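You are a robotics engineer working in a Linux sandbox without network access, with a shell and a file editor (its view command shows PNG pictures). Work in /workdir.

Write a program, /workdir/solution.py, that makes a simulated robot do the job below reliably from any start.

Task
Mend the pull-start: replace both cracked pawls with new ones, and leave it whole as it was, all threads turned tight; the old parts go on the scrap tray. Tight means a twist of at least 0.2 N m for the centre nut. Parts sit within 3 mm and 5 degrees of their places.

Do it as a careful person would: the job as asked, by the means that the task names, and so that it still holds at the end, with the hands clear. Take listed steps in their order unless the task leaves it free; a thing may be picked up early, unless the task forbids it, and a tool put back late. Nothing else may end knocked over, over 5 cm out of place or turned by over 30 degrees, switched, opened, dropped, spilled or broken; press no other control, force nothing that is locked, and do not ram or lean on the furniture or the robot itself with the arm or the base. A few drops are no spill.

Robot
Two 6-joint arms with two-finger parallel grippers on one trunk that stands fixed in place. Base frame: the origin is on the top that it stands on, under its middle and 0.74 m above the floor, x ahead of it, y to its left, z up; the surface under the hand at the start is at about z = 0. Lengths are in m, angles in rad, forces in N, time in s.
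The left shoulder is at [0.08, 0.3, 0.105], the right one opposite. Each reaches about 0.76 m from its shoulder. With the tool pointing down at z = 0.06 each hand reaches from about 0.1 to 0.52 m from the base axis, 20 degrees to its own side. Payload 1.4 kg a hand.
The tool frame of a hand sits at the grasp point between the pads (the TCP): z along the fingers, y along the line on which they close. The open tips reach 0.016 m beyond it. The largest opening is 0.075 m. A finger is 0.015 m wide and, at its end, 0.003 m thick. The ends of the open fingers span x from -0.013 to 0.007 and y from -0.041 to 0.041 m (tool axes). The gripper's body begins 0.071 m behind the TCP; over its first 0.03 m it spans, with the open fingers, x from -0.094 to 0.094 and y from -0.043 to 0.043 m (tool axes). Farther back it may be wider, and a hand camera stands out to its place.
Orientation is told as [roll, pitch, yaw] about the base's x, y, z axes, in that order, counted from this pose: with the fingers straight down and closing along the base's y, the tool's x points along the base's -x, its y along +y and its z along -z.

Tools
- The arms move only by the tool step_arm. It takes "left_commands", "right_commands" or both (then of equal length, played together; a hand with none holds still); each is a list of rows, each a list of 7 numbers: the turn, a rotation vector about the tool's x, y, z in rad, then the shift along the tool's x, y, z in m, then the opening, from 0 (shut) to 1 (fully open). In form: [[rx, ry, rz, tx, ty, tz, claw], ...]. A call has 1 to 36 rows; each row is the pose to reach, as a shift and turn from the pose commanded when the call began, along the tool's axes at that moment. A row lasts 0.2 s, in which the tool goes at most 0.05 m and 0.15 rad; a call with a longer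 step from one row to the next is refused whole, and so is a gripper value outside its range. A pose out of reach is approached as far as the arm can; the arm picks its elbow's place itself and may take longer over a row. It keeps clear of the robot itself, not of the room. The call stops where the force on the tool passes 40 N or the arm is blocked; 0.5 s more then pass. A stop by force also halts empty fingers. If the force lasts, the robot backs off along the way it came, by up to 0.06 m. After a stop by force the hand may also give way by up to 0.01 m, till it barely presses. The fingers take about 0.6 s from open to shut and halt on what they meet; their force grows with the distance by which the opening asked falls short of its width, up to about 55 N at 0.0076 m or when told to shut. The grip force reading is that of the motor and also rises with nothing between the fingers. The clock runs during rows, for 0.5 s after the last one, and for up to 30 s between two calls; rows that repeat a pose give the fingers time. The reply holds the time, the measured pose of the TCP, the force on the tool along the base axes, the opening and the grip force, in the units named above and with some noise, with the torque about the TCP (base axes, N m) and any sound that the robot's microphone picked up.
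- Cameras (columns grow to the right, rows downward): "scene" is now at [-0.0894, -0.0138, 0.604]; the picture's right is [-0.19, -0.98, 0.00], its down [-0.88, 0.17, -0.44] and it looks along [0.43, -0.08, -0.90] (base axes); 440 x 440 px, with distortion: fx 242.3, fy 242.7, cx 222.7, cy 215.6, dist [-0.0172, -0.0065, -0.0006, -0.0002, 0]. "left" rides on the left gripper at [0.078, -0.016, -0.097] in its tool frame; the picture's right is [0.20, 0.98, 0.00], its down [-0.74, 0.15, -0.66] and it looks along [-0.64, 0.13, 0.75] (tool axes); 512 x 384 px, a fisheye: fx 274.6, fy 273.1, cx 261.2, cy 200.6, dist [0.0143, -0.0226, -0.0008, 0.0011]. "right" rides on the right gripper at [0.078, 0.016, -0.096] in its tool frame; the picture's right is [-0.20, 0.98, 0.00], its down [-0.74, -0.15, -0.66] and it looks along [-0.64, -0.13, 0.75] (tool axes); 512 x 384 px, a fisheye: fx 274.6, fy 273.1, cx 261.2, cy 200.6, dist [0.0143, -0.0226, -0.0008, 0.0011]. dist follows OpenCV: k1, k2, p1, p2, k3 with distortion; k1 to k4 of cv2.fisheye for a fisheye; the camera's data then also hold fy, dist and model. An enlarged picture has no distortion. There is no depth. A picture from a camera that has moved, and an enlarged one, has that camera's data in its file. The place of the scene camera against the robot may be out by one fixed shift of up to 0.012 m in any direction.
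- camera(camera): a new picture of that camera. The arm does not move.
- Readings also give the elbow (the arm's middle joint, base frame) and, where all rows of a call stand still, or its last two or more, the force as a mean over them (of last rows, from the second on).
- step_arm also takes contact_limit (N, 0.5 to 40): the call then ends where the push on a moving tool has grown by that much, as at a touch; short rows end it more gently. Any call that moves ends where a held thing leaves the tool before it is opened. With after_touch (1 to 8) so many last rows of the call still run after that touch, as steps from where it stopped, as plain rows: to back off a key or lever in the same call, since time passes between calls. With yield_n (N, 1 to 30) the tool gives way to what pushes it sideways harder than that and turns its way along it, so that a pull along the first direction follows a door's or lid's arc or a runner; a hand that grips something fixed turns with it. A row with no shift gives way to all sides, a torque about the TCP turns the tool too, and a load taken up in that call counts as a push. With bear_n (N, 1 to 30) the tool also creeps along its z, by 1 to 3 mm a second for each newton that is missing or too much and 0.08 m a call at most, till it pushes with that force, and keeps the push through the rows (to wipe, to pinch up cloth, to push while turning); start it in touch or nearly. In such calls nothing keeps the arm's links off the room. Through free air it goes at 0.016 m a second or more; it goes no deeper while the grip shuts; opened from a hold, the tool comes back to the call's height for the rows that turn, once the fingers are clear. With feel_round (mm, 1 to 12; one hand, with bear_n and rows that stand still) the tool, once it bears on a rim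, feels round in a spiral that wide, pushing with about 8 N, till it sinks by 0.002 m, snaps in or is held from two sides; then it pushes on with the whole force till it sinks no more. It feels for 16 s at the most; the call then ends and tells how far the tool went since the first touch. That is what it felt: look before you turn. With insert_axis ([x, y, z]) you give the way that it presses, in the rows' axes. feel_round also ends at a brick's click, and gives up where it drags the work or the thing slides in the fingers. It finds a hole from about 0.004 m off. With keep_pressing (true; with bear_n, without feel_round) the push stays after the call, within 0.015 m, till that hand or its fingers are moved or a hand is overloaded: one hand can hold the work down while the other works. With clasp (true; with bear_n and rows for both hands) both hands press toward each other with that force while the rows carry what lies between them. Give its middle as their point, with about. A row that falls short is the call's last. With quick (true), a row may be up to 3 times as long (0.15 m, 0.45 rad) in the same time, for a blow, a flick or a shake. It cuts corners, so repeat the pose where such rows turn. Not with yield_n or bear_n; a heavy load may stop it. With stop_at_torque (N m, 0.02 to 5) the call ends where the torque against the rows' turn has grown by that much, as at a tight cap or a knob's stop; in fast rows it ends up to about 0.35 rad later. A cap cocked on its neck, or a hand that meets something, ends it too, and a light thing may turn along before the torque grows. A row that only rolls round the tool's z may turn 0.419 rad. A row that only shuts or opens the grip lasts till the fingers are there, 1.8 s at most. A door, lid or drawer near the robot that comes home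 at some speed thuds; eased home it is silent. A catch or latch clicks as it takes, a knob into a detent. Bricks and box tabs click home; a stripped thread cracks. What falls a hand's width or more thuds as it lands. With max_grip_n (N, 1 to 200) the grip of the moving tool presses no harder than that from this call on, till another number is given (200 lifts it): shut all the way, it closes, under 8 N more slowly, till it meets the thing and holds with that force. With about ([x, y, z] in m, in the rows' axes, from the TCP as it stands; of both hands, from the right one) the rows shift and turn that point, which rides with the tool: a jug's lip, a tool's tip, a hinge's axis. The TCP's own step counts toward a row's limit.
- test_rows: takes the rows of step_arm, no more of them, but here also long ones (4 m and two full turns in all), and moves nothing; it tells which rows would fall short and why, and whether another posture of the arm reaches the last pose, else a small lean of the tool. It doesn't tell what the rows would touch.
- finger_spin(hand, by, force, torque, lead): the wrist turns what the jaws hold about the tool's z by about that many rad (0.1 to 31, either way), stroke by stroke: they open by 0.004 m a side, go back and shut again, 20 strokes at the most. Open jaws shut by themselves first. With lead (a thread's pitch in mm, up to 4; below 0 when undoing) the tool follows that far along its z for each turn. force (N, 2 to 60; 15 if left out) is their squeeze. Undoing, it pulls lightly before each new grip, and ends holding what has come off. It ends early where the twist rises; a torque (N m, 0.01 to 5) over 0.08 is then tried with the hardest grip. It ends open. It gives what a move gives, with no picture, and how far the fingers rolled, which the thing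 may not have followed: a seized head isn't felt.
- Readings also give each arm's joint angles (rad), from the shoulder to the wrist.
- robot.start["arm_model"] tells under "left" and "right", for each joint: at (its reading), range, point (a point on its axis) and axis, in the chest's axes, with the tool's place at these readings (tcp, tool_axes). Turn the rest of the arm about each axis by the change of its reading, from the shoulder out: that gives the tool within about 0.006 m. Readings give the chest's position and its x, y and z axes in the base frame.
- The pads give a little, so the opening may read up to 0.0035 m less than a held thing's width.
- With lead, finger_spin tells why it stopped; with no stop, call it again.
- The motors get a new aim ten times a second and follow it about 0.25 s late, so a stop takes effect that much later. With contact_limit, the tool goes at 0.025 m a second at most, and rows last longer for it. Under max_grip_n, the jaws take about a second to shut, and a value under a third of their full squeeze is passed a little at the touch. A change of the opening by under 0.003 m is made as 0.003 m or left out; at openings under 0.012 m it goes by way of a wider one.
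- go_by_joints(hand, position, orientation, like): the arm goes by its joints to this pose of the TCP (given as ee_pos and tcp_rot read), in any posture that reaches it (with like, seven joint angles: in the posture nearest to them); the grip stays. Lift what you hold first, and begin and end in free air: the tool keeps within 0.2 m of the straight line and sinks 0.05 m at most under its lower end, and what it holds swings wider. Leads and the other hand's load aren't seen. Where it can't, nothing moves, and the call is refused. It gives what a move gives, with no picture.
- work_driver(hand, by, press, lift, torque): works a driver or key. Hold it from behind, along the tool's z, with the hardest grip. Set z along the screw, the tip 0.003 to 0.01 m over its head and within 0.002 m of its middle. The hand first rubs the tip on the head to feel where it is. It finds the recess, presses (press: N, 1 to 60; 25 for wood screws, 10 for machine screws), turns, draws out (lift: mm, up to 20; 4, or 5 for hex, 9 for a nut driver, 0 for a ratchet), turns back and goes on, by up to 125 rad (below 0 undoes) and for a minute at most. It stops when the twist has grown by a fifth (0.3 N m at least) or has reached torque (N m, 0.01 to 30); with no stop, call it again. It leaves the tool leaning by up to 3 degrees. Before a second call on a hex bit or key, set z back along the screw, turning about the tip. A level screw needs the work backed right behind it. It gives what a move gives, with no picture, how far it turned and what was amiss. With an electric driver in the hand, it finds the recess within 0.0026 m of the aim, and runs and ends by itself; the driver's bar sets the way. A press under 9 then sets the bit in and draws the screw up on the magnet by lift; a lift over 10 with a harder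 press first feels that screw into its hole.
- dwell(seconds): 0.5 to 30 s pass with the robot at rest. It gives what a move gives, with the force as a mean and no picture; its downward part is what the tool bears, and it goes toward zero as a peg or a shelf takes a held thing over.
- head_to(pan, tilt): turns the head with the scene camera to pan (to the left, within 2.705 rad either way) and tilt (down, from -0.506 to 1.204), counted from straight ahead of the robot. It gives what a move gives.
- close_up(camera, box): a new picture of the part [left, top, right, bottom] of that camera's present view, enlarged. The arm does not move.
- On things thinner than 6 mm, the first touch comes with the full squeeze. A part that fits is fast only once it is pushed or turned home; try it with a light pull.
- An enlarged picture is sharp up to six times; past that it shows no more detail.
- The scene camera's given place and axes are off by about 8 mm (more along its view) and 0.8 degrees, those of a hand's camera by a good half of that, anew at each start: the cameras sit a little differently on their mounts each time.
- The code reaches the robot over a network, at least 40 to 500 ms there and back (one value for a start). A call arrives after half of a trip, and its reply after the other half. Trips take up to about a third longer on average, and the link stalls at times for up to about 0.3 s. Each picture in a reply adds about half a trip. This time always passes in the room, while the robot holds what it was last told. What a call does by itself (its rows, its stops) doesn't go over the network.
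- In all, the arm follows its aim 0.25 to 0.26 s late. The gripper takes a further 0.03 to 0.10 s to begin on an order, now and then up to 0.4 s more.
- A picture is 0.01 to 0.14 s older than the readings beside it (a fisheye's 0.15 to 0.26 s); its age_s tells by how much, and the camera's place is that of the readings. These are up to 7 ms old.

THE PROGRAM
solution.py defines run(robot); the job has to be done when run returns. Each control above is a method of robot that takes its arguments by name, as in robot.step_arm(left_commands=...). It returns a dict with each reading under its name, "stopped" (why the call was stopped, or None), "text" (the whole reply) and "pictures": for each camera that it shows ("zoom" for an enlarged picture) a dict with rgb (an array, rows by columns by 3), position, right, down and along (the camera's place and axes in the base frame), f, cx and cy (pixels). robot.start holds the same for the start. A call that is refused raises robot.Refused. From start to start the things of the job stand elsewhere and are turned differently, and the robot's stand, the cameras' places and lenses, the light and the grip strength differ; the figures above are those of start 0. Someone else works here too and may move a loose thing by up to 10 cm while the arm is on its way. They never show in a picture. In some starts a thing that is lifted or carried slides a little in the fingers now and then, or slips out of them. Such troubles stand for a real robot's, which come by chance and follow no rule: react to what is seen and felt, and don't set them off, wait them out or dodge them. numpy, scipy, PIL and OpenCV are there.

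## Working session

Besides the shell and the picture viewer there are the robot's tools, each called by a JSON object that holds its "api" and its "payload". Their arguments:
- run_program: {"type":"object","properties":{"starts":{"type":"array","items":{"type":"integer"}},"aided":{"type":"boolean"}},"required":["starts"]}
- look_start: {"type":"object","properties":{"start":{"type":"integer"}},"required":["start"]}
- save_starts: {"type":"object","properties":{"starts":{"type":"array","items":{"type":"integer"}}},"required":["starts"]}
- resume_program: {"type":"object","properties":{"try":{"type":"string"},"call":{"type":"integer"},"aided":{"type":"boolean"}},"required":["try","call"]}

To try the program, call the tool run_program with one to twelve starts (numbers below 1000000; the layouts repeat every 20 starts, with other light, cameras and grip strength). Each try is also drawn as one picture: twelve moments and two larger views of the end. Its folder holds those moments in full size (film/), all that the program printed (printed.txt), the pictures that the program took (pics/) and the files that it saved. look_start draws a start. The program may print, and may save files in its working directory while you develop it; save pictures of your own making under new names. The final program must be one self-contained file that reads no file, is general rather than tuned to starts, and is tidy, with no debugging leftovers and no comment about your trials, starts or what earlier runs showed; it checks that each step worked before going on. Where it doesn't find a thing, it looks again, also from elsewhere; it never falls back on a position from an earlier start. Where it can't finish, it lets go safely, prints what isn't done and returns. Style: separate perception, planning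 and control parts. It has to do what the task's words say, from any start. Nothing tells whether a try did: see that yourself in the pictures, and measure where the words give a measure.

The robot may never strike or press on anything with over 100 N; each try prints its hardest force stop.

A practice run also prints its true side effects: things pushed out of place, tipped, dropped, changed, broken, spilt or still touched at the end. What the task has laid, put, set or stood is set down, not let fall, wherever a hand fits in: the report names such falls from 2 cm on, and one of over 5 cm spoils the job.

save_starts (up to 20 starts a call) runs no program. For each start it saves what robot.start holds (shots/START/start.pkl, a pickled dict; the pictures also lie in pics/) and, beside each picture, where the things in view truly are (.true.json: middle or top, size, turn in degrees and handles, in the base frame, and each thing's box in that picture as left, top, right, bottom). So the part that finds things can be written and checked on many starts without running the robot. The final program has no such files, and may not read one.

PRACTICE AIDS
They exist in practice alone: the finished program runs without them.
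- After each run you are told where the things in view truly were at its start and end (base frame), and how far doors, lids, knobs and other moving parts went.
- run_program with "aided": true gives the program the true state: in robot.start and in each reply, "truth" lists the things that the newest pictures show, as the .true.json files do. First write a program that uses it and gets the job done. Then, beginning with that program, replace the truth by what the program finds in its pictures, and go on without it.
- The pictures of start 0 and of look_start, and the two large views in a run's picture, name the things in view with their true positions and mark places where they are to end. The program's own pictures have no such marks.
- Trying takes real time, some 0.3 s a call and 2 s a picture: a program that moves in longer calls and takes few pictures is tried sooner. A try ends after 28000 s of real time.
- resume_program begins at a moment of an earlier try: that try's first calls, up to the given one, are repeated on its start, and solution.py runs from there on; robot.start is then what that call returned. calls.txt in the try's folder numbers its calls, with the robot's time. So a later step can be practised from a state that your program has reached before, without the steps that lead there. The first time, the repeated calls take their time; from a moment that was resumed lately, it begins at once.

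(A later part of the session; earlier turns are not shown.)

```bash
cd /workdir; cat src/40_arm.py
```

```text
# ---------------------------------------------------------------------------------------------
# Control: the arms
# ---------------------------------------------------------------------------------------------

JOINTS = [0, 1, 3, 4, 5, 6]        # the third of the seven readings belongs to no joint


class Linkage:
    """An arm's geometry, as the robot's own readings have it."""

    def __init__(self, start, side):
        model, chest = start["arm_model"][side], np.array(start["chest position"])
        self.rest = np.array(model["at"])[JOINTS]
        self.limits = np.array(model["range"])[JOINTS]
        self.points = np.array(model["point"])[JOINTS] + chest
        self.axes = unit(np.array(model["axis"])[JOINTS])
        self.tool = pose_of(square_up(np.array(model["tool_axes"]).T), np.array(model["tcp"]) + chest)

    def chain(self, joints):
        """The tool's pose, and a point on each joint's axis with that axis."""
        pose, points, axes = np.eye(4), np.empty((6, 3)), np.empty((6, 3))
        for n, (point, axis, angle) in enumerate(zip(self.points, self.axes, joints - self.rest)):
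            points[n], axes[n] = carry(pose, point), pose[:3, :3] @ axis
            step = turn(axis * angle)
            step[:3, 3] = point - step[:3, :3] @ point
            pose = pose @ step
        return pose @ self.tool, points, axes

    def pose(self, joints):
        return self.chain(joints)[0]

    def jacobian(self, joints):
        pose, points, axes = self.chain(joints)
        return np.vstack([axes.T, np.cross(axes, pose[:3, 3] - points).T])

    def weight_torques(self, joints):
        """Roughly what the arm's own weight asks of each joint, in N m."""
        pose, points, axes = self.chain(joints)
        middles = np.vstack([(points[1:4] + points[2:5]) / 2, points[5], carry(pose, (-0.03, 0, -0.1))])
        weights = np.outer([1.4, 1.0, 0.45, 0.4, 0.8], -9.81 * UP)
        return np.array([np.cross(middles[max(n - 1, 0):] - points[n], weights[max(n - 1, 0):]).sum(0)
                         @ axes[n] for n in range(6)])

    def solve(self, goal, joints, pose=None):
        """The joint angles near these that bring the tool to the goal, or None."""
        for _ in range(25):
            now = (pose or self.pose)(joints)
            miss = np.r_[to_twist(goal @ inverse(now))[:3], goal[:3, 3] - now[:3, 3]]
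            if np.abs(miss).max() < 1e-5:
                return joints
            jacobian = self.jacobian(joints)
            step = np.linalg.solve(jacobian.T @ jacobian + 1e-6 * np.eye(6), jacobian.T @ miss)
            joints = joints + step / max(1.0, np.abs(step).max() / 0.5)
        return None

    def refine(self, joints, told):
        """The joint angles that agree best with their own coarse readings and the tool's."""
        now, weights = self.pose(joints), 1 / spread(0.06, 0.08)
        miss = np.r_[to_twist(told @ inverse(now))[:3], told[:3, 3] - now[:3, 3]]
        system = np.vstack([weights[:, None] * self.jacobian(joints), np.eye(6) / (0.07 * DEG)])
        return joints + np.linalg.lstsq(system, np.r_[weights * miss, np.zeros(6)], rcond=None)[0]

    def margin(self, joints):
        return min((joints - self.limits[:, 0]).min(), (self.limits[:, 1] - joints).min())


class Calibration:
    """A Kalman filter for where the tool truly is, given the joints' readings.

    Its state: the joints' zero errors, their give under weight, the pose of the arm's foot, the
    pose of the hand on the wrist, and a small drift that only holds near the last sighting.
    """
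    DRIFT = spread([0.12, 0.12, 0.25], 0.4)

    def __init__(self, linkage):
        self.linkage = linkage
        self.state = np.r_[np.zeros(6), np.array([0, 0.1, 0.15, 1.1, 0.8, 0]) * DEG, np.zeros(18)]
        self.cover = np.diag(np.r_[np.full(6, 1.8 * DEG), np.array([0.01, 0.1, 0.15, 0.4, 0.5, 0.01]) * DEG,
                                   spread([0.4, 0.4, 1.0], [10, 10, 3]), spread(0.4, 1.0), self.DRIFT] ** 2)

    def pose(self, joints, state=None):
        zero, give, foot, hand, drift = np.split(self.state if state is None else state, 5)
        bent = joints + zero + give * self.linkage.weight_torques(joints)
        return from_twist(foot) @ self.linkage.pose(bent) @ from_twist(hand + drift)

    def _slopes(self, joints):
        back = inverse(self.pose(joints))
        return np.stack([to_twist(back @ self.pose(joints, self.state + nudge))
                         for nudge in np.eye(30) * 1e-6], -1) / 1e-6

    def doubt(self, joints):
        """The covariance of the tool's pose, in its own axes."""
        slopes = self._slopes(joints)
        return slopes @ self.cover @ slopes.T

    def moved(self, joint_travel):
        keep = 0.9 * np.exp(-joint_travel / 0.3)
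        self.state[24:] *= keep
        self.cover[24:] *= keep
        self.cover[:, 24:] *= keep
        self.cover[24:, 24:] += (1 - keep ** 2) * np.diag(self.DRIFT ** 2)

    def sighted(self, joints, tool, cover):
        """Takes in a measured pose of the tool, with its covariance in the tool's axes."""
        slopes = self._slopes(joints)
        miss = to_twist(inverse(self.pose(joints)) @ tool)
        gain = self.cover @ slopes.T @ np.linalg.inv(slopes @ self.cover @ slopes.T + cover)
        self.state += gain @ miss
        self.cover = (np.eye(30) - gain @ slopes) @ self.cover


def twist_map(pose):
    """Turns a twist in the axes of a frame at this pose into the same motion in the outer axes."""
    rotation = pose[:3, :3]
    return np.block([[rotation, np.zeros((3, 3))], [np.cross(pose[:3, 3], rotation.T).T, rotation]])


class Arm:
    """One arm: moves its tool to true poses, leading each joint by as much as its friction holds."""
    ROWS, ROW_SHIFT, ROW_TURN = 36, 30 * MM, 0.12

    def __init__(self, robot, side):
        self.robot, self.side = robot, side
        self.linkage = Linkage(robot.start, side)
        self.calibration = Calibration(self.linkage)
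        self.joints = self.linkage.rest
        self.read(robot.start)
        self.aim = self.joints
        self.claw = 1.0
        self.lead = np.outer([-1, 1], [0.006, 0.007, 0.007, 0.007, 0.005, 0.008])
        self.told_mount = inverse(self.told) @ View(robot.start["pictures"][side]).told_pose
        self.mount = self.told_mount

    def read(self, reply):
        self.reply = reply
        self.told = (shift(*reply[self.side + "_ee_pos"])
                     @ pose_of(Rotation.from_euler("xyz", reply[self.side + "_tcp_rot"]).as_matrix())
                     @ POINTING_DOWN)
        joints = self.linkage.refine(np.array(reply[self.side + "_joint angles"])[JOINTS], self.told)
        self.calibration.moved(np.abs(joints - self.joints).max())
        self.joints = joints
        self.opening = reply[self.side + "_grip_width"]
        self.force = np.array(reply[self.side + "_ft_force"])
        self.moment = np.array(reply[self.side + "_moment"])
        return reply

    @property
    def pose(self):
        return self.calibration.pose(self.joints)

    @property
    def neutral(self):
        return self.lead.mean(0)

    @property
    def foot(self):
        return shift(*self.linkage.points[0, :2])

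    def bearing(self, pose):
        """The direction in which a pose lies from the arm's foot."""
        return np.arctan2(pose[1, 3] - self.foot[1, 3], pose[0, 3] - self.foot[0, 3])

    def roll(self, tool):
        """How far a downward tool is turned away from its bearing."""
        return wrap(yaw_of(tool @ POINTING_DOWN) - self.bearing(tool))

    def solve(self, goal, near=None):
        """Joint angles for a true pose; the wrist is first turned the way that stays in its range."""
        if near is None:
            near = self.linkage.rest + np.r_[self.bearing(goal) * self.linkage.axes[0, 2], 0, 0, 0, 0,
                                             self.roll(goal) * self.linkage.axes[5, 2]]
        return self.linkage.solve(goal, near, self.calibration.pose)

    def margin(self, goal):
        """How far the joints stay from their limits at this pose."""
        hopeful = apart(goal, self.foot) < 0.6 and abs(self.roll(goal)) < 135 * DEG
        joints = self.solve(goal) if hopeful else None
        return -1.0 if joints is None else self.linkage.margin(joints)

    def within_limits(self, joints):
        return np.clip(joints, *(self.linkage.limits + [0.003, -0.003]).T)

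    def play(self, aims, claws=None, **options):
        """Sends joint aims, a row each."""
        claws = [self.claw] * len(aims) if claws is None else claws
        for first in range(0, len(aims), self.ROWS):
            back = inverse(self.linkage.pose(self.aim))
            part = [self.within_limits(aim) for aim in aims[first:first + self.ROWS]]
            rows = [[float(value) for value in np.r_[to_twist(back @ self.linkage.pose(aim)), claw]]
                    for aim, claw in zip(part, claws[first:])]
            before = self.joints  # DEV
            wall = time.time()  # DEV
            self.read(self.robot.step_arm(**{self.side + "_commands": rows}, **options))
            self.aim, self.claw = part[-1], rows[-1][6]
            record("play", wall=time.time() - wall, now=wall, side=self.side, before=before, aims=np.array(part), q=self.joints, F=self.force, M=self.moment, w=self.opening, lead=self.lead.copy(), t=self.reply["time_s"], stopped=self.reply["stopped"], text=self.reply["text"], pose=self.pose)  # DEV
            if self.reply["stopped"]:
                self.aim = self.joints
                return False
        return True

    def route(self, goal, pace=1.0, since=None):
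        """Joint angles, a row apart, along the straight way to the goal."""
        since = self.joints if since is None else since
        start, end = self.calibration.pose(since), self.solve(goal)
        if end is None or self.linkage.margin(end) < -0.2:
            raise Trouble(f"the {self.side} arm cannot reach a place")
        length = np.linalg.norm(goal[:3, 3] - start[:3, 3])
        rows = int(max(length / self.ROW_SHIFT / pace, 1))
        while True:
            route = [since]
            for share in np.arange(1, rows + 1) / rows:
                near = since + share * (end - since)
                pose = self.calibration.pose(near)
                pose[:3, 3] = start[:3, 3] + share * (goal[:3, 3] - start[:3, 3])
                joints = self.solve(pose, near)
                route.append(near if joints is None else joints)
            excess = self.longest_step(route)
            if excess <= 1 or rows > 3 * self.ROWS:
                return route[1:]
            rows = int(rows * excess) + 1

    def longest_step(self, route):
        """The longest step along a route, as a share of what a row may take."""
        poses = [self.linkage.pose(self.within_limits(joints)) for joints in route]
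        steps = np.array([to_twist(inverse(a) @ b) for a, b in zip(poses, poses[1:])])
        return max(np.linalg.norm(steps[:, :3], axis=1).max() / self.ROW_TURN,
                   np.linalg.norm(steps[:, 3:], axis=1).max() / (1.3 * self.ROW_SHIFT))

    def led(self, route):
        """The aims that take the joints along a route in spite of their friction, and their last ways."""
        way, aims = np.zeros(6), []
        for step, joints in zip(np.diff([self.joints] + route, axis=0), route):
            way = np.where(np.abs(step) > 0.0004, np.sign(step), way)
            aims.append(joints + self.neutral + way * (self.lead[1] - self.neutral))
        return aims, way

    def follow(self, route, opening=None, free=True):
        """Runs through the joint angles and comes to rest on the last, with the motors slack."""
        aims, way = self.led(route)
        aims += [aims[-1]] * 2 + [route[-1] + self.neutral]
        done = self.play(aims, None if opening is None else [opening / FULL_OPENING] * len(aims))
        short = self.within_limits(route[-1]) - self.joints
        if done and free and np.abs(short).max() > 0.04:
            self.aim = self.joints + self.neutral
        elif done and free:
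            learnt = 0.6 * np.clip(short, -0.006, 0.006) * np.array([way < 0, way > 0])
            self.lead = np.clip(self.lead + learnt, [[-0.022], [-0.004]], [[0.004], [0.022]])
        return done

    def move(self, goal, opening=None, pace=1.0):
        """Moves straight through free air."""
        return self.follow(self.route(goal, pace), opening)

    def home_in(self, goal, within):
        """Corrects the pose till the tool point is that near the goal."""
        for _ in range(5):
            miss = to_twist(inverse(self.pose) @ goal)
            askew = np.linalg.norm(miss[:3]) > 0.8 * DEG
            if np.linalg.norm(miss[3:]) < within and not askew:
                break
            if askew or np.linalg.norm(miss[3:]) > 5 * MM:
                route = self.route(goal)
            else:
                step = np.linalg.solve(self.linkage.jacobian(self.joints)[3:, :3], goal[:3, 3] - self.pose[:3, 3])
                route = [self.joints + np.r_[step, 0, 0, 0]]
            if not self.follow(route):
                break
        note("   home", _, dm(to_twist(inverse(self.pose) @ goal)))  # DEV

    def lower(self, goal, pace=0.15):
        """Goes down to a pose where it may meet something; returns by how much it stays above it."""
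        near = raised(goal, 12 * MM)
        route = self.route(near, 0.3) if self.pose[2, 3] > near[2, 3] + 8 * MM else []
        self.follow(route + self.route(goal, pace, route[-1] if route else None), free=False)
        return self.pose[2, 3] - goal[2, 3]

    def set_opening(self, opening, **options):
        self.play([self.aim] * 2, [opening / FULL_OPENING] * 2, **options)
```

```bash
cd /workdir; cat src/50_eyes.py src/60_planner.py
```

```text
# ---------------------------------------------------------------------------------------------
# Perception: looking with the head and with the hands
# ---------------------------------------------------------------------------------------------

SURE = 0.6                         # the share of an outline that has to agree with the picture


def blobs(mask, least):
    """The pixels (column, row) of each connected patch, the largest first."""
    labels, count = ndimage.label(mask)
    sizes = np.bincount(labels.ravel(), minlength=count + 1)
    order = [n for n in np.argsort(-sizes) if n and sizes[n] >= least]
    return [np.argwhere(labels == n)[:, ::-1] for n in order[:12]]


def is_green(view):
    r, g, b = np.moveaxis(view.rgb, -1, 0)
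    return (g - b > 0.3 * g) & (g - r > 0.12 * g) & (g > 25)


def recognise(view, bench, kind, guess, hidden=None):
    """The best fit of a thing that lies about as guessed: level, or else leaning on something."""
    outline = kind.outline
    far = view.pose[2, 3] > 0.4
    best = outline.match(view, guess, spread([0.2, 0.2, 10], [5, 5, 0.3 if far else 3]), hidden=hidden)
    if kind is TRAY:
        return best
    depth, outward = bench.inside_board(guess[:3, 3])
    ways = [(outward, 0.03)] if abs(depth) < outline.radius + 5 * MM else []
    if best.support < SURE:
        ways += [(np.array([np.cos(angle), np.sin(angle), 0]), 0.15) for angle in TURN[::30]]
    level_support = best.support
    for way, lead in ways:
        leaning = shift(*guess[:3, 3]) @ turn(np.cross(UP, way) * 20 * DEG) @ pose_of(guess[:3, :3])
        fit = outline.match(view, leaning, spread(10, [5, 5, 3]), hidden=hidden, first_reach=2.5)
        if fit.support > max(best.support, level_support + lead):
            best = fit
    return best


class Camera:
    """Takes whole and enlarged pictures."""

    def __init__(self, robot, name):
        self.robot, self.name = robot, name
        self.whole = View(robot.start["pictures"][name])

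    def take(self):
        self.whole = View(self.robot.camera(camera=self.name)["pictures"][self.name])
        return self.whole

    def enlarge(self, point, radius):
        """A close-up round a point of the last whole picture."""
        size = self.whole.size
        half = np.clip(radius / MM * self.whole.pixels_per_mm(shift(*point)), size[0] / 12, size[1] / 2 - 1)
        middle = np.clip(self.whole.pixels(np.array(point)), half, size - half)
        box = [int(value) for value in np.r_[middle - half, middle + half]]
        view = View(self.robot.close_up(camera=self.name, box=box)["pictures"]["zoom"])
        view.pose = self.whole.pose @ inverse(self.whole.told_pose) @ view.told_pose
        record("view", name=self.name, view=pack(view))  # DEV
        return view


class Head(Camera):
    """The scene camera, whose pose is put right by the rim."""

    def __init__(self, robot):
        super().__init__(robot, "scene")
        self.error = np.eye(4)

    def take(self):
        view = super().take()
        view.pose = view.told_pose @ self.error
        return view

    def find_housing(self):
        """The pose of the housing, level and with its foot on the table's plane."""
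        view = self.take()
        patches = blobs(ndimage.binary_closing(is_green(view), iterations=2), 60)
        for patch in patches[:4]:
            points = view.on_level(patch, Rim.height)[:, :2]
            low, high = points.min(0), points.max(0)
            if not 0.11 < (high - low).max() < 0.24:
                continue
            close = self.enlarge(np.r_[(low + high) / 2, Rim.height], 0.115)
            fit = self._fit_rim(close, (low + high) / 2)
            if fit.support > 0.6:
                housing = flat(*fit.pose[:2, 3], 0, yaw_of(fit.pose))
                self.error = inverse(close.told_pose) @ housing @ inverse(fit.pose) @ close.pose
                view.pose = view.told_pose @ self.error
                return housing
        return None

    def look_round(self, attempt):
        """Turns the head a little, to see from elsewhere."""
        pan, tilt = (-0.3, 1.1) if attempt % 2 else (0.15, 1.0)
        self.robot.head_to(pan=pan, tilt=tilt)

    def find(self, bench, kind, near, known):
        """Yields the poses of things of a kind, other than the known ones, starting near a pose."""
        self.take()
        tiles = [bench.board @ shift(x, y, BOARD_TOP) for x in (-0.13, 0.09) for y in (-0.26, 0, 0.26)]
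        for tile in sorted(tiles, key=lambda tile: apart(tile, near)):
            view = self.whole if kind is TRAY else self.enlarge(tile[:3, 3], 0.16)
            for guess in kind.outline.search(view, tile, 0.14):
                if any(apart(guess, pose) < 0.015 for pose in known):
                    continue
                guess = self._grounded(bench, kind, view, guess)
                if recognise(view, bench, kind, guess).support < 0.7 * SURE:
                    continue
                fit = recognise(self.enlarge(guess[:3, 3], 1.5 * kind.outline.radius), bench, kind, guess)
                note("head", kind.name, dm(to_twist(fit.pose)), round(fit.support, 2))  # DEV
                if fit.support > SURE and not any(apart(fit.pose, pose) < 0.012 for pose in known):
                    known = known + [fit.pose]
                    yield fit.pose

    @staticmethod
    def _grounded(bench, kind, view, guess):
        """The guess, slid along the line of sight onto what it can lie on."""
        pixel = view.pixels(kind.outline.middle, guess)
        for height in (REEL_TOP, BOARD_TOP, 0.0):
            point = view.on_level(pixel, height + kind.outline.middle[2]) - kind.outline.middle
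            if bench.floor(point)[0] > height - 3 * MM:
                break
        return flat(*point, yaw_of(guess))

    @staticmethod
    def _fit_rim(view, middle):
        points = view.on_level(np.argwhere(is_green(view))[:, ::-1], Rim.height)[:, :2]
        for width in (0.03, 0.015, 0.008, 0.005):
            offsets = points - middle
            miss = np.linalg.norm(offsets, axis=1) - (Rim.inner + Rim.outer) / 2
            near = np.abs(miss) < width
            if near.sum() < 50:
                return Fit(np.eye(4), None, 0.0, 0)
            middle = middle + np.linalg.lstsq(unit(offsets[near]), miss[near], rcond=None)[0]
        lugs = ((points - middle) @ [1, 1j])[(miss > 0.008) & (miss < 0.025)]
        third = np.angle(np.sum(unit(lugs[:, None]) ** 3)) / 3
        fits = [RIM.fit(view, flat(*middle, 0, third + k * 120 * DEG), spread(1.5, 12), (8, 5, 3, 2))
                for k in range(3)]
        # Of the three lugs, the first is the one with the green rope guide beyond it.
        guide = [sample(view.shade("green"), view.pixels([[[0.096, 0, 0.028]]], fit.pose)).item() for fit in fits]
        return fits[int(np.argmax(guide))]


class Hand(Camera):
    """An arm's camera.  Each whole picture that shows the rim corrects the arm's calibration."""

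    def __init__(self, arm, bench):
        super().__init__(arm.robot, arm.side)
        self.arm, self.bench, self.housing = arm, bench, bench.housing
        self.calibrated = False

    def hidden(self):
        return behind_fingers(self.whole.pose @ inverse(self.arm.mount), self.arm.opening, self.whole.pose[:3, 3])

    def find_fingers(self, view, reach):
        """Measures where the camera sits on the hand; false if the fingers are not made out."""
        view.pose, fingers = self.arm.mount, Fingers(self.arm.opening)
        start, _ = fingers.slide(view, np.eye(4), reach)
        fit = fingers.fit(view, start, spread(0.3, 5), (6, 4, 3, 2), np.eye(4))
        note("fingers", self.name, dm(to_twist(fit.pose)), round(fit.support, 2))  # DEV
        if fit.support > 0.75:
            self.arm.mount = inverse(fit.pose) @ self.arm.mount
        return fit.support > 0.75

    def look(self):
        """A whole picture; true if the rim in it has put the arm's pose right."""
        arm, view = self.arm, self.take()
        view.pose = arm.pose @ arm.mount
        seen = self._sight_rim(view)
        view.pose = arm.pose @ arm.mount
        record("view", name=self.name, view=pack(view), joints=arm.joints, opening=arm.opening, mount=arm.mount, seen=seen)  # DEV
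        return seen

    def locate(self, thing):
        """Sees just where a thing lies that should be near the fingers."""
        if not self.look() and thing.carrier is self.housing:
            raise Lost(self.housing)
        kind, hidden = thing.kind, self.hidden()
        view = self.enlarge(carry(thing.pose, kind.outline.middle), kind.outline.radius + 18 * MM)
        for guess in kind.outline.search(view, thing.pose, 18 * MM, hidden)[:3]:
            fit = recognise(view, self.bench, kind, guess, hidden)
            note("locate", kind.name, dm(to_twist(inverse(thing.pose) @ fit.pose)), round(fit.support, 2))  # DEV
            record("fit", what="locate", name=kind.name, guess=thing.pose, pose=fit.pose, support=fit.support, housing=self.housing.pose)  # DEV
            if fit.support > SURE:
                carrier = None if kind is TRAY else self.bench.floor(fit.pose[:3, 3])[1]
                thing.settle(fit.pose if carrier or kind is TRAY else self._sight_floor(fit.pose), carrier)
                return
        raise Lost(thing)

    def measure_held(self, part):
        """Sees, after a look, how the part sits between the pads; false if it is not made out."""
        outline, hidden = part.kind.outline, self.hidden()
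        view = self.enlarge(carry(part.pose, outline.middle), outline.radius + 10 * MM)
        square = turn(UP * (0 if outline.period else yaw_of(inverse(part.local) @ POINTING_DOWN)))
        expected = part.pose @ square
        fits = []
        for pitch in np.array([0, 12, -12, 25, -25]) * DEG:
            start = expected @ turn([0, pitch, 0])
            for pose in (start, outline.slide(view, start, 7 * view.pixels_per_mm(start), hidden)[0]):
                fits.append(outline.match(view, pose, spread([0.7, 6, 0.7], [3, 0.5, 3]), start, hidden, 2.5))
            fit = max(fits, key=lambda fit: fit.support)
            if fit.support > 0.8:
                break
        note("held", part.kind.name, len(fits), dm(to_twist(inverse(expected) @ fit.pose)), round(fit.support, 2))  # DEV
        record("fit", what="held", name=part.kind.name, guess=expected, pose=fit.pose, support=fit.support, housing=self.housing.pose)  # DEV
        if fit.support > SURE:
            part.settle(fit.pose @ inverse(square), self.arm)
        return fit.support > SURE

    def _sight_floor(self, pose):
        """Puts the arm's height right by a part that lies flat; returns the part's pose as it then is."""
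        arm, point = self.arm, pose[:3, 3]
        miss, tool = self.bench.floor(point)[0] - point[2], arm.pose
        if tilt_of(pose) > 3 * DEG or abs(miss) > 8 * MM or abs(self.bench.inside_board(point)[0]) < 0.012:
            return pose
        to_tool = twist_map(inverse(tool) @ shift(*point))
        arm.calibration.sighted(arm.joints, raised(tool, miss),
                                to_tool @ np.diag(spread(20, [200, 200, 0.8]) ** 2) @ to_tool.T)
        note("   floor", round(miss / MM, 1), dm(to_twist(inverse(tool) @ arm.pose)))  # DEV
        return arm.pose @ inverse(tool) @ pose

    def _sight_rim(self, view):
        arm, housing = self.arm, self.housing.pose
        tool = arm.pose
        if self.housing.touched and self.calibrated and apart(tool, housing) > 0.1:
            return False
        to_housing = twist_map(inverse(housing) @ tool)
        doubt = np.sqrt(np.diag(to_housing @ arm.calibration.doubt(arm.joints) @ to_housing.T))
        if self.housing.touched:
            doubt = np.hypot(doubt, spread([0, 0, 4], [3, 3, 0]))
        unsure = 3 * doubt[3:].max() / MM * view.pixels_per_mm(housing)
        start = housing
        if unsure > 4:
            start, _ = RIM.slide(view, housing, min(unsure, 45), self.hidden())
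        reaches = (9, 6, 4, 2.5, 1.5) if unsure > 8 else (5, 3, 1.5)
        fit = RIM.fit(view, start, 2 * doubt + spread(0.2, 1), reaches, housing, self.hidden(), noise=0.5)
        note("rim", self.name, round(unsure, 1), fit.count, round(fit.support, 2), dm(to_twist(inverse(tool) @ housing @ inverse(fit.pose) @ tool)))  # DEV
        if fit.count < 50 or fit.support < 0.6:
            return False
        if self.housing.touched:
            axis = carry(fit.pose, (0, 0, Rim.height))
            housing = self.housing.pose = flat(*axis[:2], 0, yaw_of(fit.pose))
            self.housing.touched = False
        to_tool = np.linalg.inv(to_housing)
        cover = to_tool @ np.linalg.inv(fit.information + np.diag(spread(20, 100) ** -2.0)) @ to_tool.T
        arm.calibration.sighted(arm.joints, housing @ inverse(fit.pose) @ tool,
                                cover + np.diag(spread(0.05, 0.05) ** 2))
        record("sighting", side=self.name, joints=arm.joints, tool=housing @ inverse(fit.pose) @ tool, cover=cover)  # DEV
        return True


# ---------------------------------------------------------------------------------------------
# Planning: where parts may go, and which hand takes them there in which grip
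# ---------------------------------------------------------------------------------------------

HOVER = 27 * MM                    # how high over its grip a hand looks at a part
PLAY = 11 * MM                     # by how much the fingers open wider than a part


class Seat:
    """A part's place on the housing, which it reaches down a pin or the stud."""

    def __init__(self, bench, local, post_top):
        self.carrier, self.local, self.post_top = bench.housing, local, post_top

    @property
    def pose(self):
        return self.carrier.pose @ self.local

    def poses(self, part):
        return [self.pose]

    def holds(self, part):
        miss = inverse(self.pose) @ part.pose
        askew = abs(yaw_of(miss)) if part.kind.outline.period else 0
        return (apart(miss, np.eye(4)) < 2 * MM and abs(miss[2, 3]) < 3 * MM
                and askew < 3 * DEG and tilt_of(miss) < 4 * DEG)


class TrayFloor:
    """The two halves of the scrap tray."""

    def __init__(self, bench):
        self.bench, self.carrier = bench, bench.tray

    def poses(self, part):
        tray = levelled(self.carrier.pose, np.zeros(3))
        others = [thing.pose for thing in self.bench.things if thing.carrier is self.carrier and thing is not part]
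        spots = [tray @ shift(x, 0, TRAY_FLOOR) for x in (-24 * MM, 24 * MM)]
        free = [spot for spot in spots if all(apart(spot, other) > 0.03 for other in others)]
        return [spot @ turn(UP * yaw) for spot in free or spots for yaw in TURN[::15]]

    def holds(self, part):
        return part.carrier is self.carrier


class Clearing:
    """Free spots on the board, those near a favourite point first."""

    def __init__(self, bench, favourite):
        self.bench, self.favourite, self.carrier = bench, shift(*favourite), None

    def spots(self, part):
        bench, room = self.bench, part.kind.outline.radius + 0.02
        terrain = bench.terrain(room, without=part)
        grid = np.stack(np.meshgrid(np.arange(-0.1, 0.19, 0.015), np.arange(-0.33, 0.34, 0.015), BOARD_TOP), -1)
        points = carry(bench.board, grid.reshape(-1, 3))
        points = points[terrain.under(points) < BOARD_TOP + MM]
        spots = []
        for point in sorted(points, key=lambda point: apart(shift(*point), self.favourite)):
            if bench.inside_board(point)[0] > room - 0.01 and all(apart(shift(*point), spot) > 0.04 for spot in spots):
                spots.append(shift(*point))
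                yield spots[-1]

    def poses(self, part):
        return [spot @ turn(UP * yaw) for spot in islice(self.spots(part), 1) for yaw in TURN[::20]]

    def holds(self, part):
        return part.carrier is None


Leg = namedtuple("Leg", "ease hand grip stop final")


class Planner:
    """Rates grips by how far the joints stay from their limits, and joins them into legs."""
    AMPLE, FAIR, LEAST = 0.3, 0.13, 0.0

    def __init__(self, bench, hands):
        self.bench, self.hands = bench, hands
        self.middle = Clearing(bench, (bench.board[0, 3] - 0.05, 0, 0))

    @staticmethod
    def grips(kind):
        """The tool's poses in a part's axes, each with what speaks against it."""
        yaws = (0, np.pi) if kind.outline.period else TURN[::15]
        return [(raised(flat(*kind.grip, yaw), 6.5 * MM * abs(np.sin(lean))) @ POINTING_DOWN
                 @ turn([0, lean, 0]) @ shift(z=-TIP), 0.35 * abs(lean))
                for lean in np.array([0, 10, -10, 20, -20]) * DEG for yaw in yaws]

    def ease(self, hand, tool, kind, terrain):
        """The joints' margin at a grip, or -1 where the hand has no room."""
        if terrain.clearance(carry(tool, hand_points(kind.width + PLAY))) < 0:
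            return -1.0
        margin = hand.arm.margin(raised(tool, HOVER))
        return min(margin, self.AMPLE) - 0.02 * abs(hand.arm.roll(tool))

    def _rate(self, part, poses, terrain, seated=False):
        """The ease of each pose of the part, hand and grip.  A pawl is seated with its hole in view."""
        kind = part.kind
        return np.array([[[-1.0 if seated and kind.outline.period and grip[0, 0] > 0
                           else self.ease(hand, pose @ grip, kind, terrain) - drawback
                           for grip, drawback in self.grips(kind)] for hand in self.hands] for pose in poses])

    def lying(self, part):
        """The pose by which a part is gripped: level, and over the board's edge if it leans on that."""
        pose = levelled(part.pose, part.kind.grip)
        if tilt_of(part.pose) > 8 * DEG:
            pose[2, 3] = max(pose[2, 3], BOARD_TOP + 2 * MM - part.kind.grip[2])
        return pose

    def leg(self, part, destination, at_work):
        """How to take a part to its destination, or else to a spot from which it can get there."""
        terrain, seated = self.bench.terrain(2 * MM, without=part), isinstance(destination, Seat)
        goals = destination.poses(part)
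        here = self._rate(part, [self.lying(part)], terrain)[0]
        here[[hand is not at_work for hand in self.hands]] -= 0.02
        there = self._rate(part, goals, terrain, seated)
        best = self._best(part, np.minimum(here, there), goals, True)
        if seated and tilt_of(part.pose) > 8 * DEG:
            best = best._replace(ease=min(best.ease, self.LEAST))
        for spot in islice(self.middle.spots(part), 4):
            if best.ease > self.FAIR:
                break
            stops = [spot @ turn(UP * yaw) for yaw in TURN[::10]]
            between = self._rate(part, stops, terrain)
            onward = np.minimum(between, there.max(0)).max((1, 2))
            relay = self._best(part, np.minimum(np.minimum(here, between), onward[:, None, None]), stops, False)
            if relay.ease > best.ease + 0.03:
                best = relay
        if best.ease < self.LEAST:
            raise Trouble(f"no hand has room and reach for the {part.kind.name}")
        return best

    def _best(self, part, eases, stops, final):
        if not len(stops):
            return Leg(-1.0, None, None, None, final)
        stop, hand, grip = np.unravel_index(np.argmax(eases), eases.shape)
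        return Leg(eases.max(), self.hands[hand], self.grips(part.kind)[grip][0], stops[stop], final)

    def release_pose(self, hand, part, poses):
        """Of these poses of a held part, the one that the hand reaches best as it holds it, or None."""
        terrain = self.bench.terrain(2 * MM, without=part)
        eases = [self.ease(hand, pose @ inverse(part.local), part.kind, terrain) for pose in poses]
        return poses[int(np.argmax(eases))] if max(eases, default=-1) > -0.05 else None

    def way(self, arm, goal, part=None, opening=None):
        """Joint angles to the goal that pass over whatever is in between, and no higher than need be."""
        terrain = self.bench.terrain(8 * MM, without=part)
        terrain.heights = terrain.heights.clip(BOARD_TOP + 0.024)    # loose things may have been moved
        points = hand_points(arm.opening if opening is None else max(arm.opening, opening))
        if part is not None:
            points = np.vstack([points, carry(part.local, part.underside())])
        poses = [arm.calibration.pose(joints) for joints in [arm.joints] + arm.route(goal, 0.8)]
        if apart(poses[0], goal) < 6 * MM and len(poses) < 4:
            return arm.route(goal)
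        needs = []
        for start, end in zip(poses, poses[1:]):
            between = [blend(start, end, share) for share in (0, 0.33, 0.67, 1)]
            needs.append(max(pose[2, 3] - terrain.clearance(carry(pose, points)) for pose in between) + 6 * MM)
        needs = np.minimum(ndimage.maximum_filter1d(needs + needs[-1:], 3, mode="nearest"), 0.2)
        route = [arm.joints]
        for number, (pose, need) in enumerate(zip(poses, needs)):
            lift = max(need - pose[2, 3], 0) if need < 0.2 else 0
            if number or lift:
                route += arm.route(raised(pose, lift), 1.0 if number else 0.4, route[-1])
            if lift and number in (0, len(poses) - 1):
                route.append(route[-1])
        return route[1:] + arm.route(goal, 0.5, route[-1])
```

```bash
cd /workdir; cat src/70_handler.py src/80_nut.py src/90_job.py
```

```text
# ---------------------------------------------------------------------------------------------
# Control: taking parts, setting them down and seating them
# ---------------------------------------------------------------------------------------------

class Handler:
    """Brings parts to their destinations with either hand, and finds them again when they are lost."""
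    GRIP_FORCE = 30

    def __init__(self, head, arms, bench):
        self.head, self.bench = head, bench
        self.hands = [Hand(arm, bench) for arm in arms]
        self.planner = Planner(bench, self.hands)
        self.at_work = None

    # -- Getting about

    def load(self, hand):
        return next((thing for thing in self.bench.things if thing.carrier is hand.arm), None)

    def travel(self, hand, goal, opening=None):
        part = self.load(hand)
        done = hand.arm.follow(self.planner.way(hand.arm, goal, part, opening), opening)
        self.check_hold(hand)
        if not done:
            raise Hindered(f"the {hand.name} arm was stopped on its way")

    def check_hold(self, hand):
        part = self.load(hand)
        if part is not None and hand.arm.opening < part.kind.width - 4.5 * MM:
            print(f"The {part.kind.name} slipped out of the {hand.name} hand.")
            point = part.pose[:3, 3]
            height, carrier = self.bench.floor(point)
            part.settle(flat(*point[:2], height, yaw_of(part.pose)), carrier)
            self.bench.housing.touched |= carrier is self.bench.housing
            hand.arm.follow(hand.arm.route(raised(hand.arm.pose, 0.015)), part.kind.width + PLAY)
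            raise Hindered("a part slipped out")

    def park(self):
        """Takes the hand that is at work back to its own side."""
        if self.at_work is not None:
            self.travel(self.at_work, parking_pose(self.at_work.arm))
            self.at_work = None

    def use(self, hand):
        """Gives the bench over to this hand."""
        if self.at_work is not hand:
            self.park()
            self.at_work = hand
        if not hand.calibrated:
            self.calibrate(hand)

    def calibrate(self, hand):
        """Looks at the fingers, and at the rim from several sides."""
        arm, housing = hand.arm, self.bench.housing
        side = np.sign(arm.foot[1, 3])
        for attempt in range(3):
            x, y = housing.pose[:2, 3]
            spot = shift(x - 0.02 - 0.02 * attempt, y + side * 0.18, 0.125)
            self.travel(hand, spot @ turn(UP * -side * (55 - 15 * attempt) * DEG) @ POINTING_DOWN, 0.045)
            self.survey_housing()
            housing.touched = False
            found = hand.find_fingers(hand.take(), 22)
            if found and hand.find_fingers(hand.enlarge((0, 0, 4 * MM), 0.04), 12) and hand.look():
                break
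        else:
            raise Trouble(f"the {hand.name} hand does not make out its fingers and the housing")
        distance, bearing = apart(arm.foot, housing.pose), arm.bearing(housing.pose)
        spot = arm.foot @ turn(UP * bearing) @ shift(min(distance, 0.36), 0, 0.113)
        for roll in np.array([1, 0, -1]) * (90 if distance < 0.38 else 55) * DEG:
            self.travel(hand, spot @ turn(UP * roll) @ POINTING_DOWN)
            hand.look()
        hand.calibrated = True

    # -- Finding things

    def survey_housing(self):
        """Checks with the head whether the housing has been moved."""
        housing, pose = self.bench.housing, self.head.find_housing()
        if pose is not None and (apart(pose, housing.pose) > 6 * MM or abs(yaw_of(inverse(pose) @ housing.pose)) > 0.06):
            housing.pose, housing.touched = pose, True
        return pose is not None

    def find_again(self, thing):
        """Clears the head's view and searches the bench, from other angles if need be."""
        part = self.at_work and self.load(self.at_work)
        if part is not None:
            self.set_aside(self.at_work, part)
        self.park()
        for attempt in range(3):
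            if attempt:
                self.head.look_round(attempt)
            if not self.survey_housing():
                continue
            if thing is self.bench.housing:
                thing.touched = True
                return
            known = [other.pose for other in self.bench.things if other is not thing and other.kind is thing.kind]
            for pose in self.head.find(self.bench, thing.kind, thing.pose, known):
                thing.settle(pose, None if thing.kind is TRAY else self.bench.floor(pose[:3, 3])[1])
                return
        raise Trouble(f"the {'housing' if thing is self.bench.housing else thing.kind.name} is not to be found")

    def persist(self, action, tries):
        """Repeats an action till it tells that it is done, getting over what goes wrong on the way."""
        lost, reason = None, "it did not succeed"
        for _ in range(tries):
            try:
                if lost is not None:
                    self.find_again(lost)
                    lost = None
                if action():
                    return
            except Lost as trouble:
                lost, reason = trouble.thing, trouble
                note("LOST", getattr(lost, "kind", [0])[0])  # DEV
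            except Hindered as trouble:
                reason = trouble
                note("HINDERED", trouble)  # DEV
        raise Trouble(f"after several tries, {reason}")

    # -- Moving parts

    def bring(self, part, destination):
        """Moves a part, leg by leg, till it is seen to lie at its destination."""
        def one_leg():
            if isinstance(part.carrier, Arm):
                self.deliver(self.at_work, part, destination)
            elif not destination.holds(part):
                leg = self.planner.leg(part, destination, self.at_work)
                note("leg", part.kind.name, leg.hand.name, round(leg.ease, 2), leg.final, dm(to_twist(leg.grip @ POINTING_DOWN))[:3], dm(to_twist(leg.stop))[2:])  # DEV
                if self.take(leg.hand, part, leg.grip):
                    self.deliver(leg.hand, part, destination, None if leg.final else leg.stop)
            return not isinstance(part.carrier, Arm) and destination.holds(part)
        self.persist(one_leg, 10)

    def take(self, hand, part, grip):
        """Picks a part up; false if it lies otherwise than was planned for, or is missed."""
        arm, kind = hand.arm, part.kind
        self.use(hand)
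        planned = self.planner.lying(part)
        self.travel(hand, raised(planned @ grip, HOVER), kind.width + PLAY)
        hand.locate(part)
        pose = self.planner.lying(part)
        if apart(pose, planned) > 8 * MM or abs(yaw_of(inverse(planned) @ pose)) > 8 * DEG:
            return False
        goal = pose @ grip
        route = arm.route(raised(goal, 0.6 * HOVER), 0.5)
        if not arm.follow(route + arm.route(goal, 0.3, route[-1])) or arm.pose[2, 3] > goal[2, 3] + 4 * MM:
            self.let_go(hand, kind)
            return False
        arm.home_in(goal, 1.2 * MM)
        arm.set_opening(0, max_grip_n=self.GRIP_FORCE)
        on_housing = part.carrier is self.bench.housing
        self.bench.housing.touched |= on_housing
        note("grip", kind.name, round(arm.opening / MM, 1), dm(to_twist(inverse(arm.pose) @ goal)))  # DEV
        if not -3.5 * MM < arm.opening - kind.width < 1.5 * MM:
            self.let_go(hand, kind)
            return False
        self.hold(hand, part)
        if on_housing:
            top = STUD_TOP if apart(part.pose, self.bench.housing.pose) < 0.01 else PIN_TOP
            arm.follow(arm.route(raised(arm.pose, max(top + 7 * MM - part.pose[2, 3], 5 * MM)), 0.15), free=False)
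            self.check_hold(hand)
            hand.look()
        return True

    @staticmethod
    def hold(hand, part):
        """Notes that the pads have squared the part up between them."""
        local = inverse(hand.arm.pose) @ part.pose
        tipped = np.arcsin(local[1, 2])
        local = turn([tipped * np.sign(local[2, 2]), 0, 0]) @ local
        if part.kind.outline.period:
            local = local @ turn(UP * -np.arctan(local[1, 0] / local[1, 1]))
        local[:3, 3] = carry(inverse(hand.arm.pose), part.pose[:3, 3]) * [1, 0, 1]
        part.local, part.carrier = local, hand.arm

    def let_go(self, hand, kind):
        arm = hand.arm
        arm.set_opening(kind.width + PLAY)
        arm.move(raised(arm.pose, HOVER), pace=0.4)

    def release(self, hand, part, pose, carrier):
        """Lets go of a part that rests at about this pose, and looks at how it lies."""
        part.settle(pose, carrier)
        self.let_go(hand, part.kind)
        hand.locate(part)

    def deliver(self, hand, part, destination, relay=None):
        """Sets a held part down at the relay pose or its destination, or failing that nearby."""
        if relay is None and isinstance(destination, Seat):
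            done = self.seat(hand, part, destination)
        elif relay is None:
            done = self.set_down(hand, part, lambda: destination.poses(part), destination.carrier)
        else:
            done = self.set_down(hand, part, lambda: [relay])
        if not done:
            self.set_aside(hand, part)

    def set_aside(self, hand, part):
        """Sets a held part down on a free spot nearby, level if the hand can reach that."""
        for spot in islice(Clearing(self.bench, part.pose[:3, 3]).spots(part), 8):
            as_held = pose_of(part.pose[:3, :3], spot[:3, 3])
            as_held = raised(as_held, BOARD_TOP - carry(as_held, part.underside())[:, 2].min())
            for poses in ([spot @ turn(UP * yaw) for yaw in TURN[::10]], [as_held]):
                if self.set_down(hand, part, lambda: poses):
                    return
        raise Trouble(f"there is no place to set the {part.kind.name} down")

    def set_down(self, hand, part, poses, tray=None):
        """Lowers a held part onto one of the poses and lets go; false if none is reached or free."""
        arm = hand.arm
        goal = self.planner.release_pose(hand, part, poses())
        if goal is not None and tray is not None:
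            self.travel(hand, raised(goal @ inverse(part.local), HOVER + 3 * MM))
            hand.locate(tray)
            goal = self.planner.release_pose(hand, part, poses())
        if goal is None:
            return False
        tool = goal @ inverse(part.local)
        self.travel(hand, raised(tool, HOVER + 3 * MM))
        rest = arm.lower(raised(tool, -1.5 * MM))
        note("down", part.kind.name, round(rest / MM, 1), arm.force)  # DEV
        self.check_hold(hand)
        if rest > 8 * MM:
            arm.move(raised(tool, HOVER))
            return False
        self.release(hand, part, flat(*part.pose[:2, 3], goal[2, 3], yaw_of(part.pose)), tray)
        return True

    def seat(self, hand, part, seat):
        """Threads a held part onto its pin or the stud; false if it has to be gripped anew."""
        arm = hand.arm
        for offset in np.array([(0, 0), (1, 0), (-1, 0), (0, 1), (0, -1)]) * 1.3 * MM:
            if not self.line_up(hand, part, seat):
                return False
            heading = yaw_of(arm.pose @ POINTING_DOWN)
            tool = shift(*carry(turn(UP * heading), (*offset, 0))) @ seat.pose @ inverse(part.local)
            entry = seat.post_top - seat.pose[2, 3]
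            arm.home_in(raised(tool, entry + 3 * MM), 0.4 * MM)
            self.bench.housing.touched = True
            rest = arm.lower(raised(tool, entry - 6 * MM), 0.08)
            note("enter", part.kind.name, round(rest / MM, 1), dm(to_twist(inverse(arm.pose) @ tool)), arm.force)  # DEV
            if rest < 2.5 * MM + max(6 * MM - entry, 0) and entry > 6 * MM:
                rest = arm.lower(raised(tool, -1.5 * MM))
                note("seated", part.kind.name, round(rest / MM, 1), dm(to_twist(inverse(arm.pose) @ tool)), arm.force)  # DEV
            self.check_hold(hand)
            if rest < max(4 * MM, 7.5 * MM - entry) and arm.pose[2, 3] - tool[2, 3] < 3 * MM:
                self.release(hand, part, seat.pose, seat.carrier)
                return True
            arm.move(raised(tool, entry + 6 * MM), pace=0.2)
        return False

    def line_up(self, hand, part, seat):
        """Holds the part over its seat and measures both; false if the part sits badly in the fingers."""
        for _ in range(3):
            if self.planner.release_pose(hand, part, [seat.pose]) is None:
                return False
            above = raised(seat.pose, seat.post_top + 7 * MM - seat.pose[2, 3])
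            self.travel(hand, above @ inverse(part.local))
            if not hand.look():
                raise Lost(self.bench.housing)
            if not hand.measure_held(part):
                return False
            miss = inverse(seat.pose) @ part.pose
            if apart(miss, np.eye(4)) < 4 * MM and tilt_of(miss) < 3 * DEG:
                return True
        return False


def parking_pose(arm):
    return arm.foot @ shift(0.25, 0, 0.21) @ POINTING_DOWN @ turn([0, -30 * DEG, 0])


# ---------------------------------------------------------------------------------------------
# Control: turning the centre nut
# ---------------------------------------------------------------------------------------------

class NutTurner:
    """Turns the nut on its stud in strokes of the wrist, following the thread and the housing."""
    SWING = 115 * DEG              # the wrist's roll to either side
    FAST, SLOW = 0.38, 0.1         # rad a row
    SHUT, OPEN = NUT.width - 5 * MM, NUT.width + 15 * MM
    TIGHT = 0.4                    # N m

    def __init__(self, handler):
        self.handler, self.bench = handler, handler.bench
        self.nut, self.housing = self.bench.nut, self.bench.housing
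        self.hand = None

    def tool(self, roll, height):
        """The tool's pose on the nut, when the nut's foot is at this height."""
        housing = self.housing.pose
        return flat(*housing[:2, 3], height + NUT.grip[2] + TIP, self.hand.arm.bearing(housing) + roll) @ POINTING_DOWN

    def sweep(self, start, end, height, rise, step):
        """Aims for a roll about the stud that begins and ends gently."""
        arm, rows = self.hand.arm, int(abs(end - start) / step) + 2
        shares = np.r_[(np.arange(rows - 1) + 0.5) / (rows - 1), 1]
        route = [arm.solve(self.tool(start + share * (end - start), height + share * rise)) for share in shares]
        if any(joints is None for joints in route):
            raise Trouble("the nut is out of reach")
        return arm.led(route)[0]

    def ready(self, roll):
        """Brings the open fingers round the nut at this roll; returns the height of the nut's foot."""
        handler, nut = self.handler, self.nut
        self.hand = min(handler.hands, key=lambda hand: apart(hand.arm.foot, self.housing.pose))
        handler.use(self.hand)
        arm = self.hand.arm
        if apart(arm.pose, self.housing.pose) > 8 * MM or arm.pose[2, 3] > self.tool(0, nut.pose[2, 3])[2, 3] + 8 * MM:
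            handler.travel(self.hand, raised(self.tool(roll, nut.pose[2, 3]), 0.02), self.OPEN)
            self.measure()
            arm.move(self.tool(roll, nut.pose[2, 3]), pace=0.3)
        else:
            aims = [arm.joints + arm.neutral] * 2 + self.sweep(arm.roll(arm.pose), roll, nut.pose[2, 3], 0, self.FAST)
            arm.play(aims + aims[-1:], [self.OPEN / FULL_OPENING] * (len(aims) + 1), quick=True)
        self.measure()
        arm.home_in(self.tool(roll, nut.pose[2, 3]), 1.5 * MM)
        return nut.pose[2, 3]

    def measure(self):
        """Sees where the housing has crept to, and how high the nut is on the stud."""
        if not self.hand.look():
            raise Lost(self.housing)
        view = self.hand.enlarge(carry(self.nut.pose, NUT.outline.middle), 0.025)
        fit = NUT.outline.match(view, self.nut.pose, spread(0.3, [0.3, 0.3, 3]), hidden=self.hand.hidden(), first_reach=2.5)
        note("   nut at", dm(to_twist(inverse(self.housing.pose) @ fit.pose))[[0, 1, 3, 4, 5]], round(fit.support, 2), "housing", dm(to_twist(inverse(self.bench.board) @ self.housing.pose))[2:5])  # DEV
        record("fit", what="nut", name="nut", guess=self.nut.pose, pose=fit.pose, support=fit.support, housing=self.housing.pose)  # DEV
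        if fit.support < 0.5:
            raise Lost(self.nut)
        self.nut.local = shift(z=fit.pose[2, 3])

    def stroke(self, way, step, press=0.0, **options):
        """One stroke, counterclockwise if way is 1; false if it was stopped.  The fingers stay shut."""
        height = self.ready(-way * self.SWING)
        arm, rise = self.hand.arm, way * PITCH * self.SWING / np.pi
        arm.set_opening(self.SHUT, max_grip_n=200)
        if arm.opening < NUT.width - 3.5 * MM:
            raise Lost(self.nut)
        aims = self.sweep(-way * self.SWING, way * self.SWING, height - press, rise, step)
        self.housing.touched = True
        done = arm.play(aims + aims[-1:], quick=True, **options)
        self.nut.local = shift(z=height + rise * done)
        note("stroke", way, step, done, "roll", round(arm.roll(arm.pose) / DEG), "F", arm.force, "M", arm.moment, round(arm.opening / MM, 1), arm.reply["stopped"])  # DEV
        return done

    def comes_off(self):
        """Pulls lightly at the gripped nut and tells whether it follows."""
        arm = self.hand.arm
        arm.play([arm.joints + arm.neutral])
        before = arm.pose
        arm.play(arm.led([arm.solve(raised(before, 4 * MM))])[0] * 2)
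        note("   pull", round((arm.pose[2, 3] - before[2, 3]) / MM, 1), arm.force)  # DEV
        return arm.pose[2, 3] - before[2, 3] > 1.5 * MM

    def undo(self):
        """One stroke outward; true when the nut has come off and is in the hand."""
        if self.nut.carrier is not self.housing or apart(self.nut.pose, self.housing.pose) > 5 * MM:
            return True
        self.stroke(1, self.FAST)
        if self.nut.pose[2, 3] < THREAD_START[2, 3] - 2 * PITCH or not self.comes_off():
            return False
        arm = self.hand.arm
        self.nut.settle(levelled(arm.pose @ shift(z=TIP) @ POINTING_DOWN, np.zeros(3)) @ shift(*-NUT.grip), arm)
        arm.set_opening(0, max_grip_n=Handler.GRIP_FORCE)
        arm.follow(arm.route(raised(arm.pose, STUD_TOP + 7 * MM - self.nut.pose[2, 3]), 0.15), free=False)
        self.handler.check_hold(self.hand)
        self.hand.look()
        return True

    def do_up(self):
        """One stroke inward; true when the nut has met its seat and has been tightened."""
        left = self.nut.pose[2, 3] - NUT_SEAT[2, 3]
        starting = left > THREAD_START[2, 3] - NUT_SEAT[2, 3] - PITCH
        if left > 2.5 * MM:
            done = self.stroke(-1, self.FAST * (0.5 if starting else 1), 3 * MM * starting, stop_at_torque=0.25)
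        else:
            done = self.stroke(-1, self.SLOW, stop_at_torque=0.12)
        return not done and left < 3 * MM and self.tighten()

    def tighten(self):
        """Twists on in small steps, bearing down so that the housing stays put, till the twist is enough."""
        arm = self.hand.arm
        if arm.roll(arm.pose) < 25 * DEG - self.SWING:
            return False
        start = arm.solve(raised(arm.pose, -8 * MM), arm.joints) + arm.neutral
        start[5] = arm.joints[5]
        for lead in np.arange(0.04, 0.35, 0.025):
            arm.play([start - np.eye(6)[5] * lead * arm.linkage.axes[5, 2]] * 3)
            note("   tighten", round(lead, 3), "lag", round((arm.aim - arm.joints)[5], 3), "F", arm.force, "M", arm.moment, arm.reply["stopped"])  # DEV
            if abs(arm.moment[2]) > self.TIGHT:
                break
        twist = abs(arm.moment[2])
        arm.play([arm.joints + arm.neutral] * 2)
        return twist > self.TIGHT


# ---------------------------------------------------------------------------------------------
# Planning: the steps of the job
# ---------------------------------------------------------------------------------------------

class Job:
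    """The steps in the leaflet's order."""

    def __init__(self, robot):
        self.head = Head(robot)
        self.arms = [Arm(robot, side) for side in ("left", "right")]
        self.bench = self.handler = self.turner = None

    def steps(self):
        return [("find the parts", self.take_stock),
                ("undo the centre nut", self.undo_nut),
                ("set the nut aside", lambda: self.set_aside(self.bench.nut)),
                ("take the washer off", lambda: self.set_aside(self.bench.washer)),
                ("take the retainer off", lambda: self.set_aside(self.bench.retainer)),
                ("scrap the first cracked pawl", lambda: self.scrap(0)),
                ("scrap the second cracked pawl", lambda: self.scrap(1)),
                ("fit the first new pawl", lambda: self.fit(self.bench.new_pawls[0], PAWL_SEATS[1], PIN_TOP)),
                ("fit the second new pawl", lambda: self.fit(self.bench.new_pawls[1], PAWL_SEATS[0], PIN_TOP)),
                ("fit the retainer", lambda: self.fit(self.bench.retainer, RETAINER_SEAT, STUD_TOP)),
                ("fit the washer", lambda: self.fit(self.bench.washer, WASHER_SEAT, STUD_TOP)),
                ("start the nut", lambda: self.fit(self.bench.nut, THREAD_START, STUD_TOP)),
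                ("tighten the nut", self.tighten_nut)]

    def take_stock(self):
        for arm in self.arms:
            route = arm.route(raised(arm.pose, 0.075) @ turn([0, -25 * DEG, 0]))
            arm.follow(route + arm.route(parking_pose(arm), since=route[-1]))
        for attempt in range(3):
            if attempt:
                self.head.look_round(attempt)
            pose = self.head.find_housing()
            if pose is None:
                continue
            bench = self.bench = Bench(pose)
            beside = pose @ shift(0, -0.2)
            trays = list(islice(self.head.find(bench, TRAY, beside, []), 1))
            pawls = list(islice(self.head.find(bench, NEW_PAWL, beside @ shift(-0.1), []), 2))
            if trays and len(pawls) == 2:
                bench.tray, bench.new_pawls = Thing(TRAY, trays[0]), [Thing(NEW_PAWL, pawl) for pawl in pawls]
                self.handler = Handler(self.head, self.arms, bench)
                self.turner = NutTurner(self.handler)
                return
        raise Trouble("the pull-start, the scrap tray and two new pawls are not all to be seen")

    def undo_nut(self):
        self.handler.persist(self.turner.undo, 20)

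    def set_aside(self, part):
        self.handler.bring(part, Clearing(self.bench, carry(self.bench.board, (0.02, 0.17, 0))))

    def scrap(self, number):
        self.handler.bring(self.bench.old_pawls[number], TrayFloor(self.bench))

    def fit(self, part, local, post_top):
        self.handler.bring(part, Seat(self.bench, local, post_top))

    def tighten_nut(self):
        self.handler.persist(self.turner.do_up, 24)

    def clear_hands(self):
        """Sets down what is held, lets go and takes the hands away."""
        hand = self.handler and self.handler.at_work
        if hand:
            part = self.handler.load(hand)
            if part is not None:
                self.handler.set_aside(hand, part)
            hand.arm.set_opening(max(hand.arm.opening, NUT.width + PLAY))
            self.handler.park()


def run(robot):
    job = Job(robot)
    job, first = resumed(job, robot)  # DEV
    steps = job.steps()
    for number, (name, step) in enumerate(steps):
        if skip(job, number, first, name): continue  # DEV
        try:
            step()
        except (Trouble, robot.Refused) as trouble:
            print(f"Could not {name}: {trouble}.")
            print("Not done: " + "; ".join(name for name, _ in steps[number:]) + ".")
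            break
    else:
        print("Both pawls are replaced and the nut is tight.")
    try:
        job.clear_hands()
    except (Trouble, robot.Refused) as trouble:
        print(f"Could not take the hands clear: {trouble}.")
```

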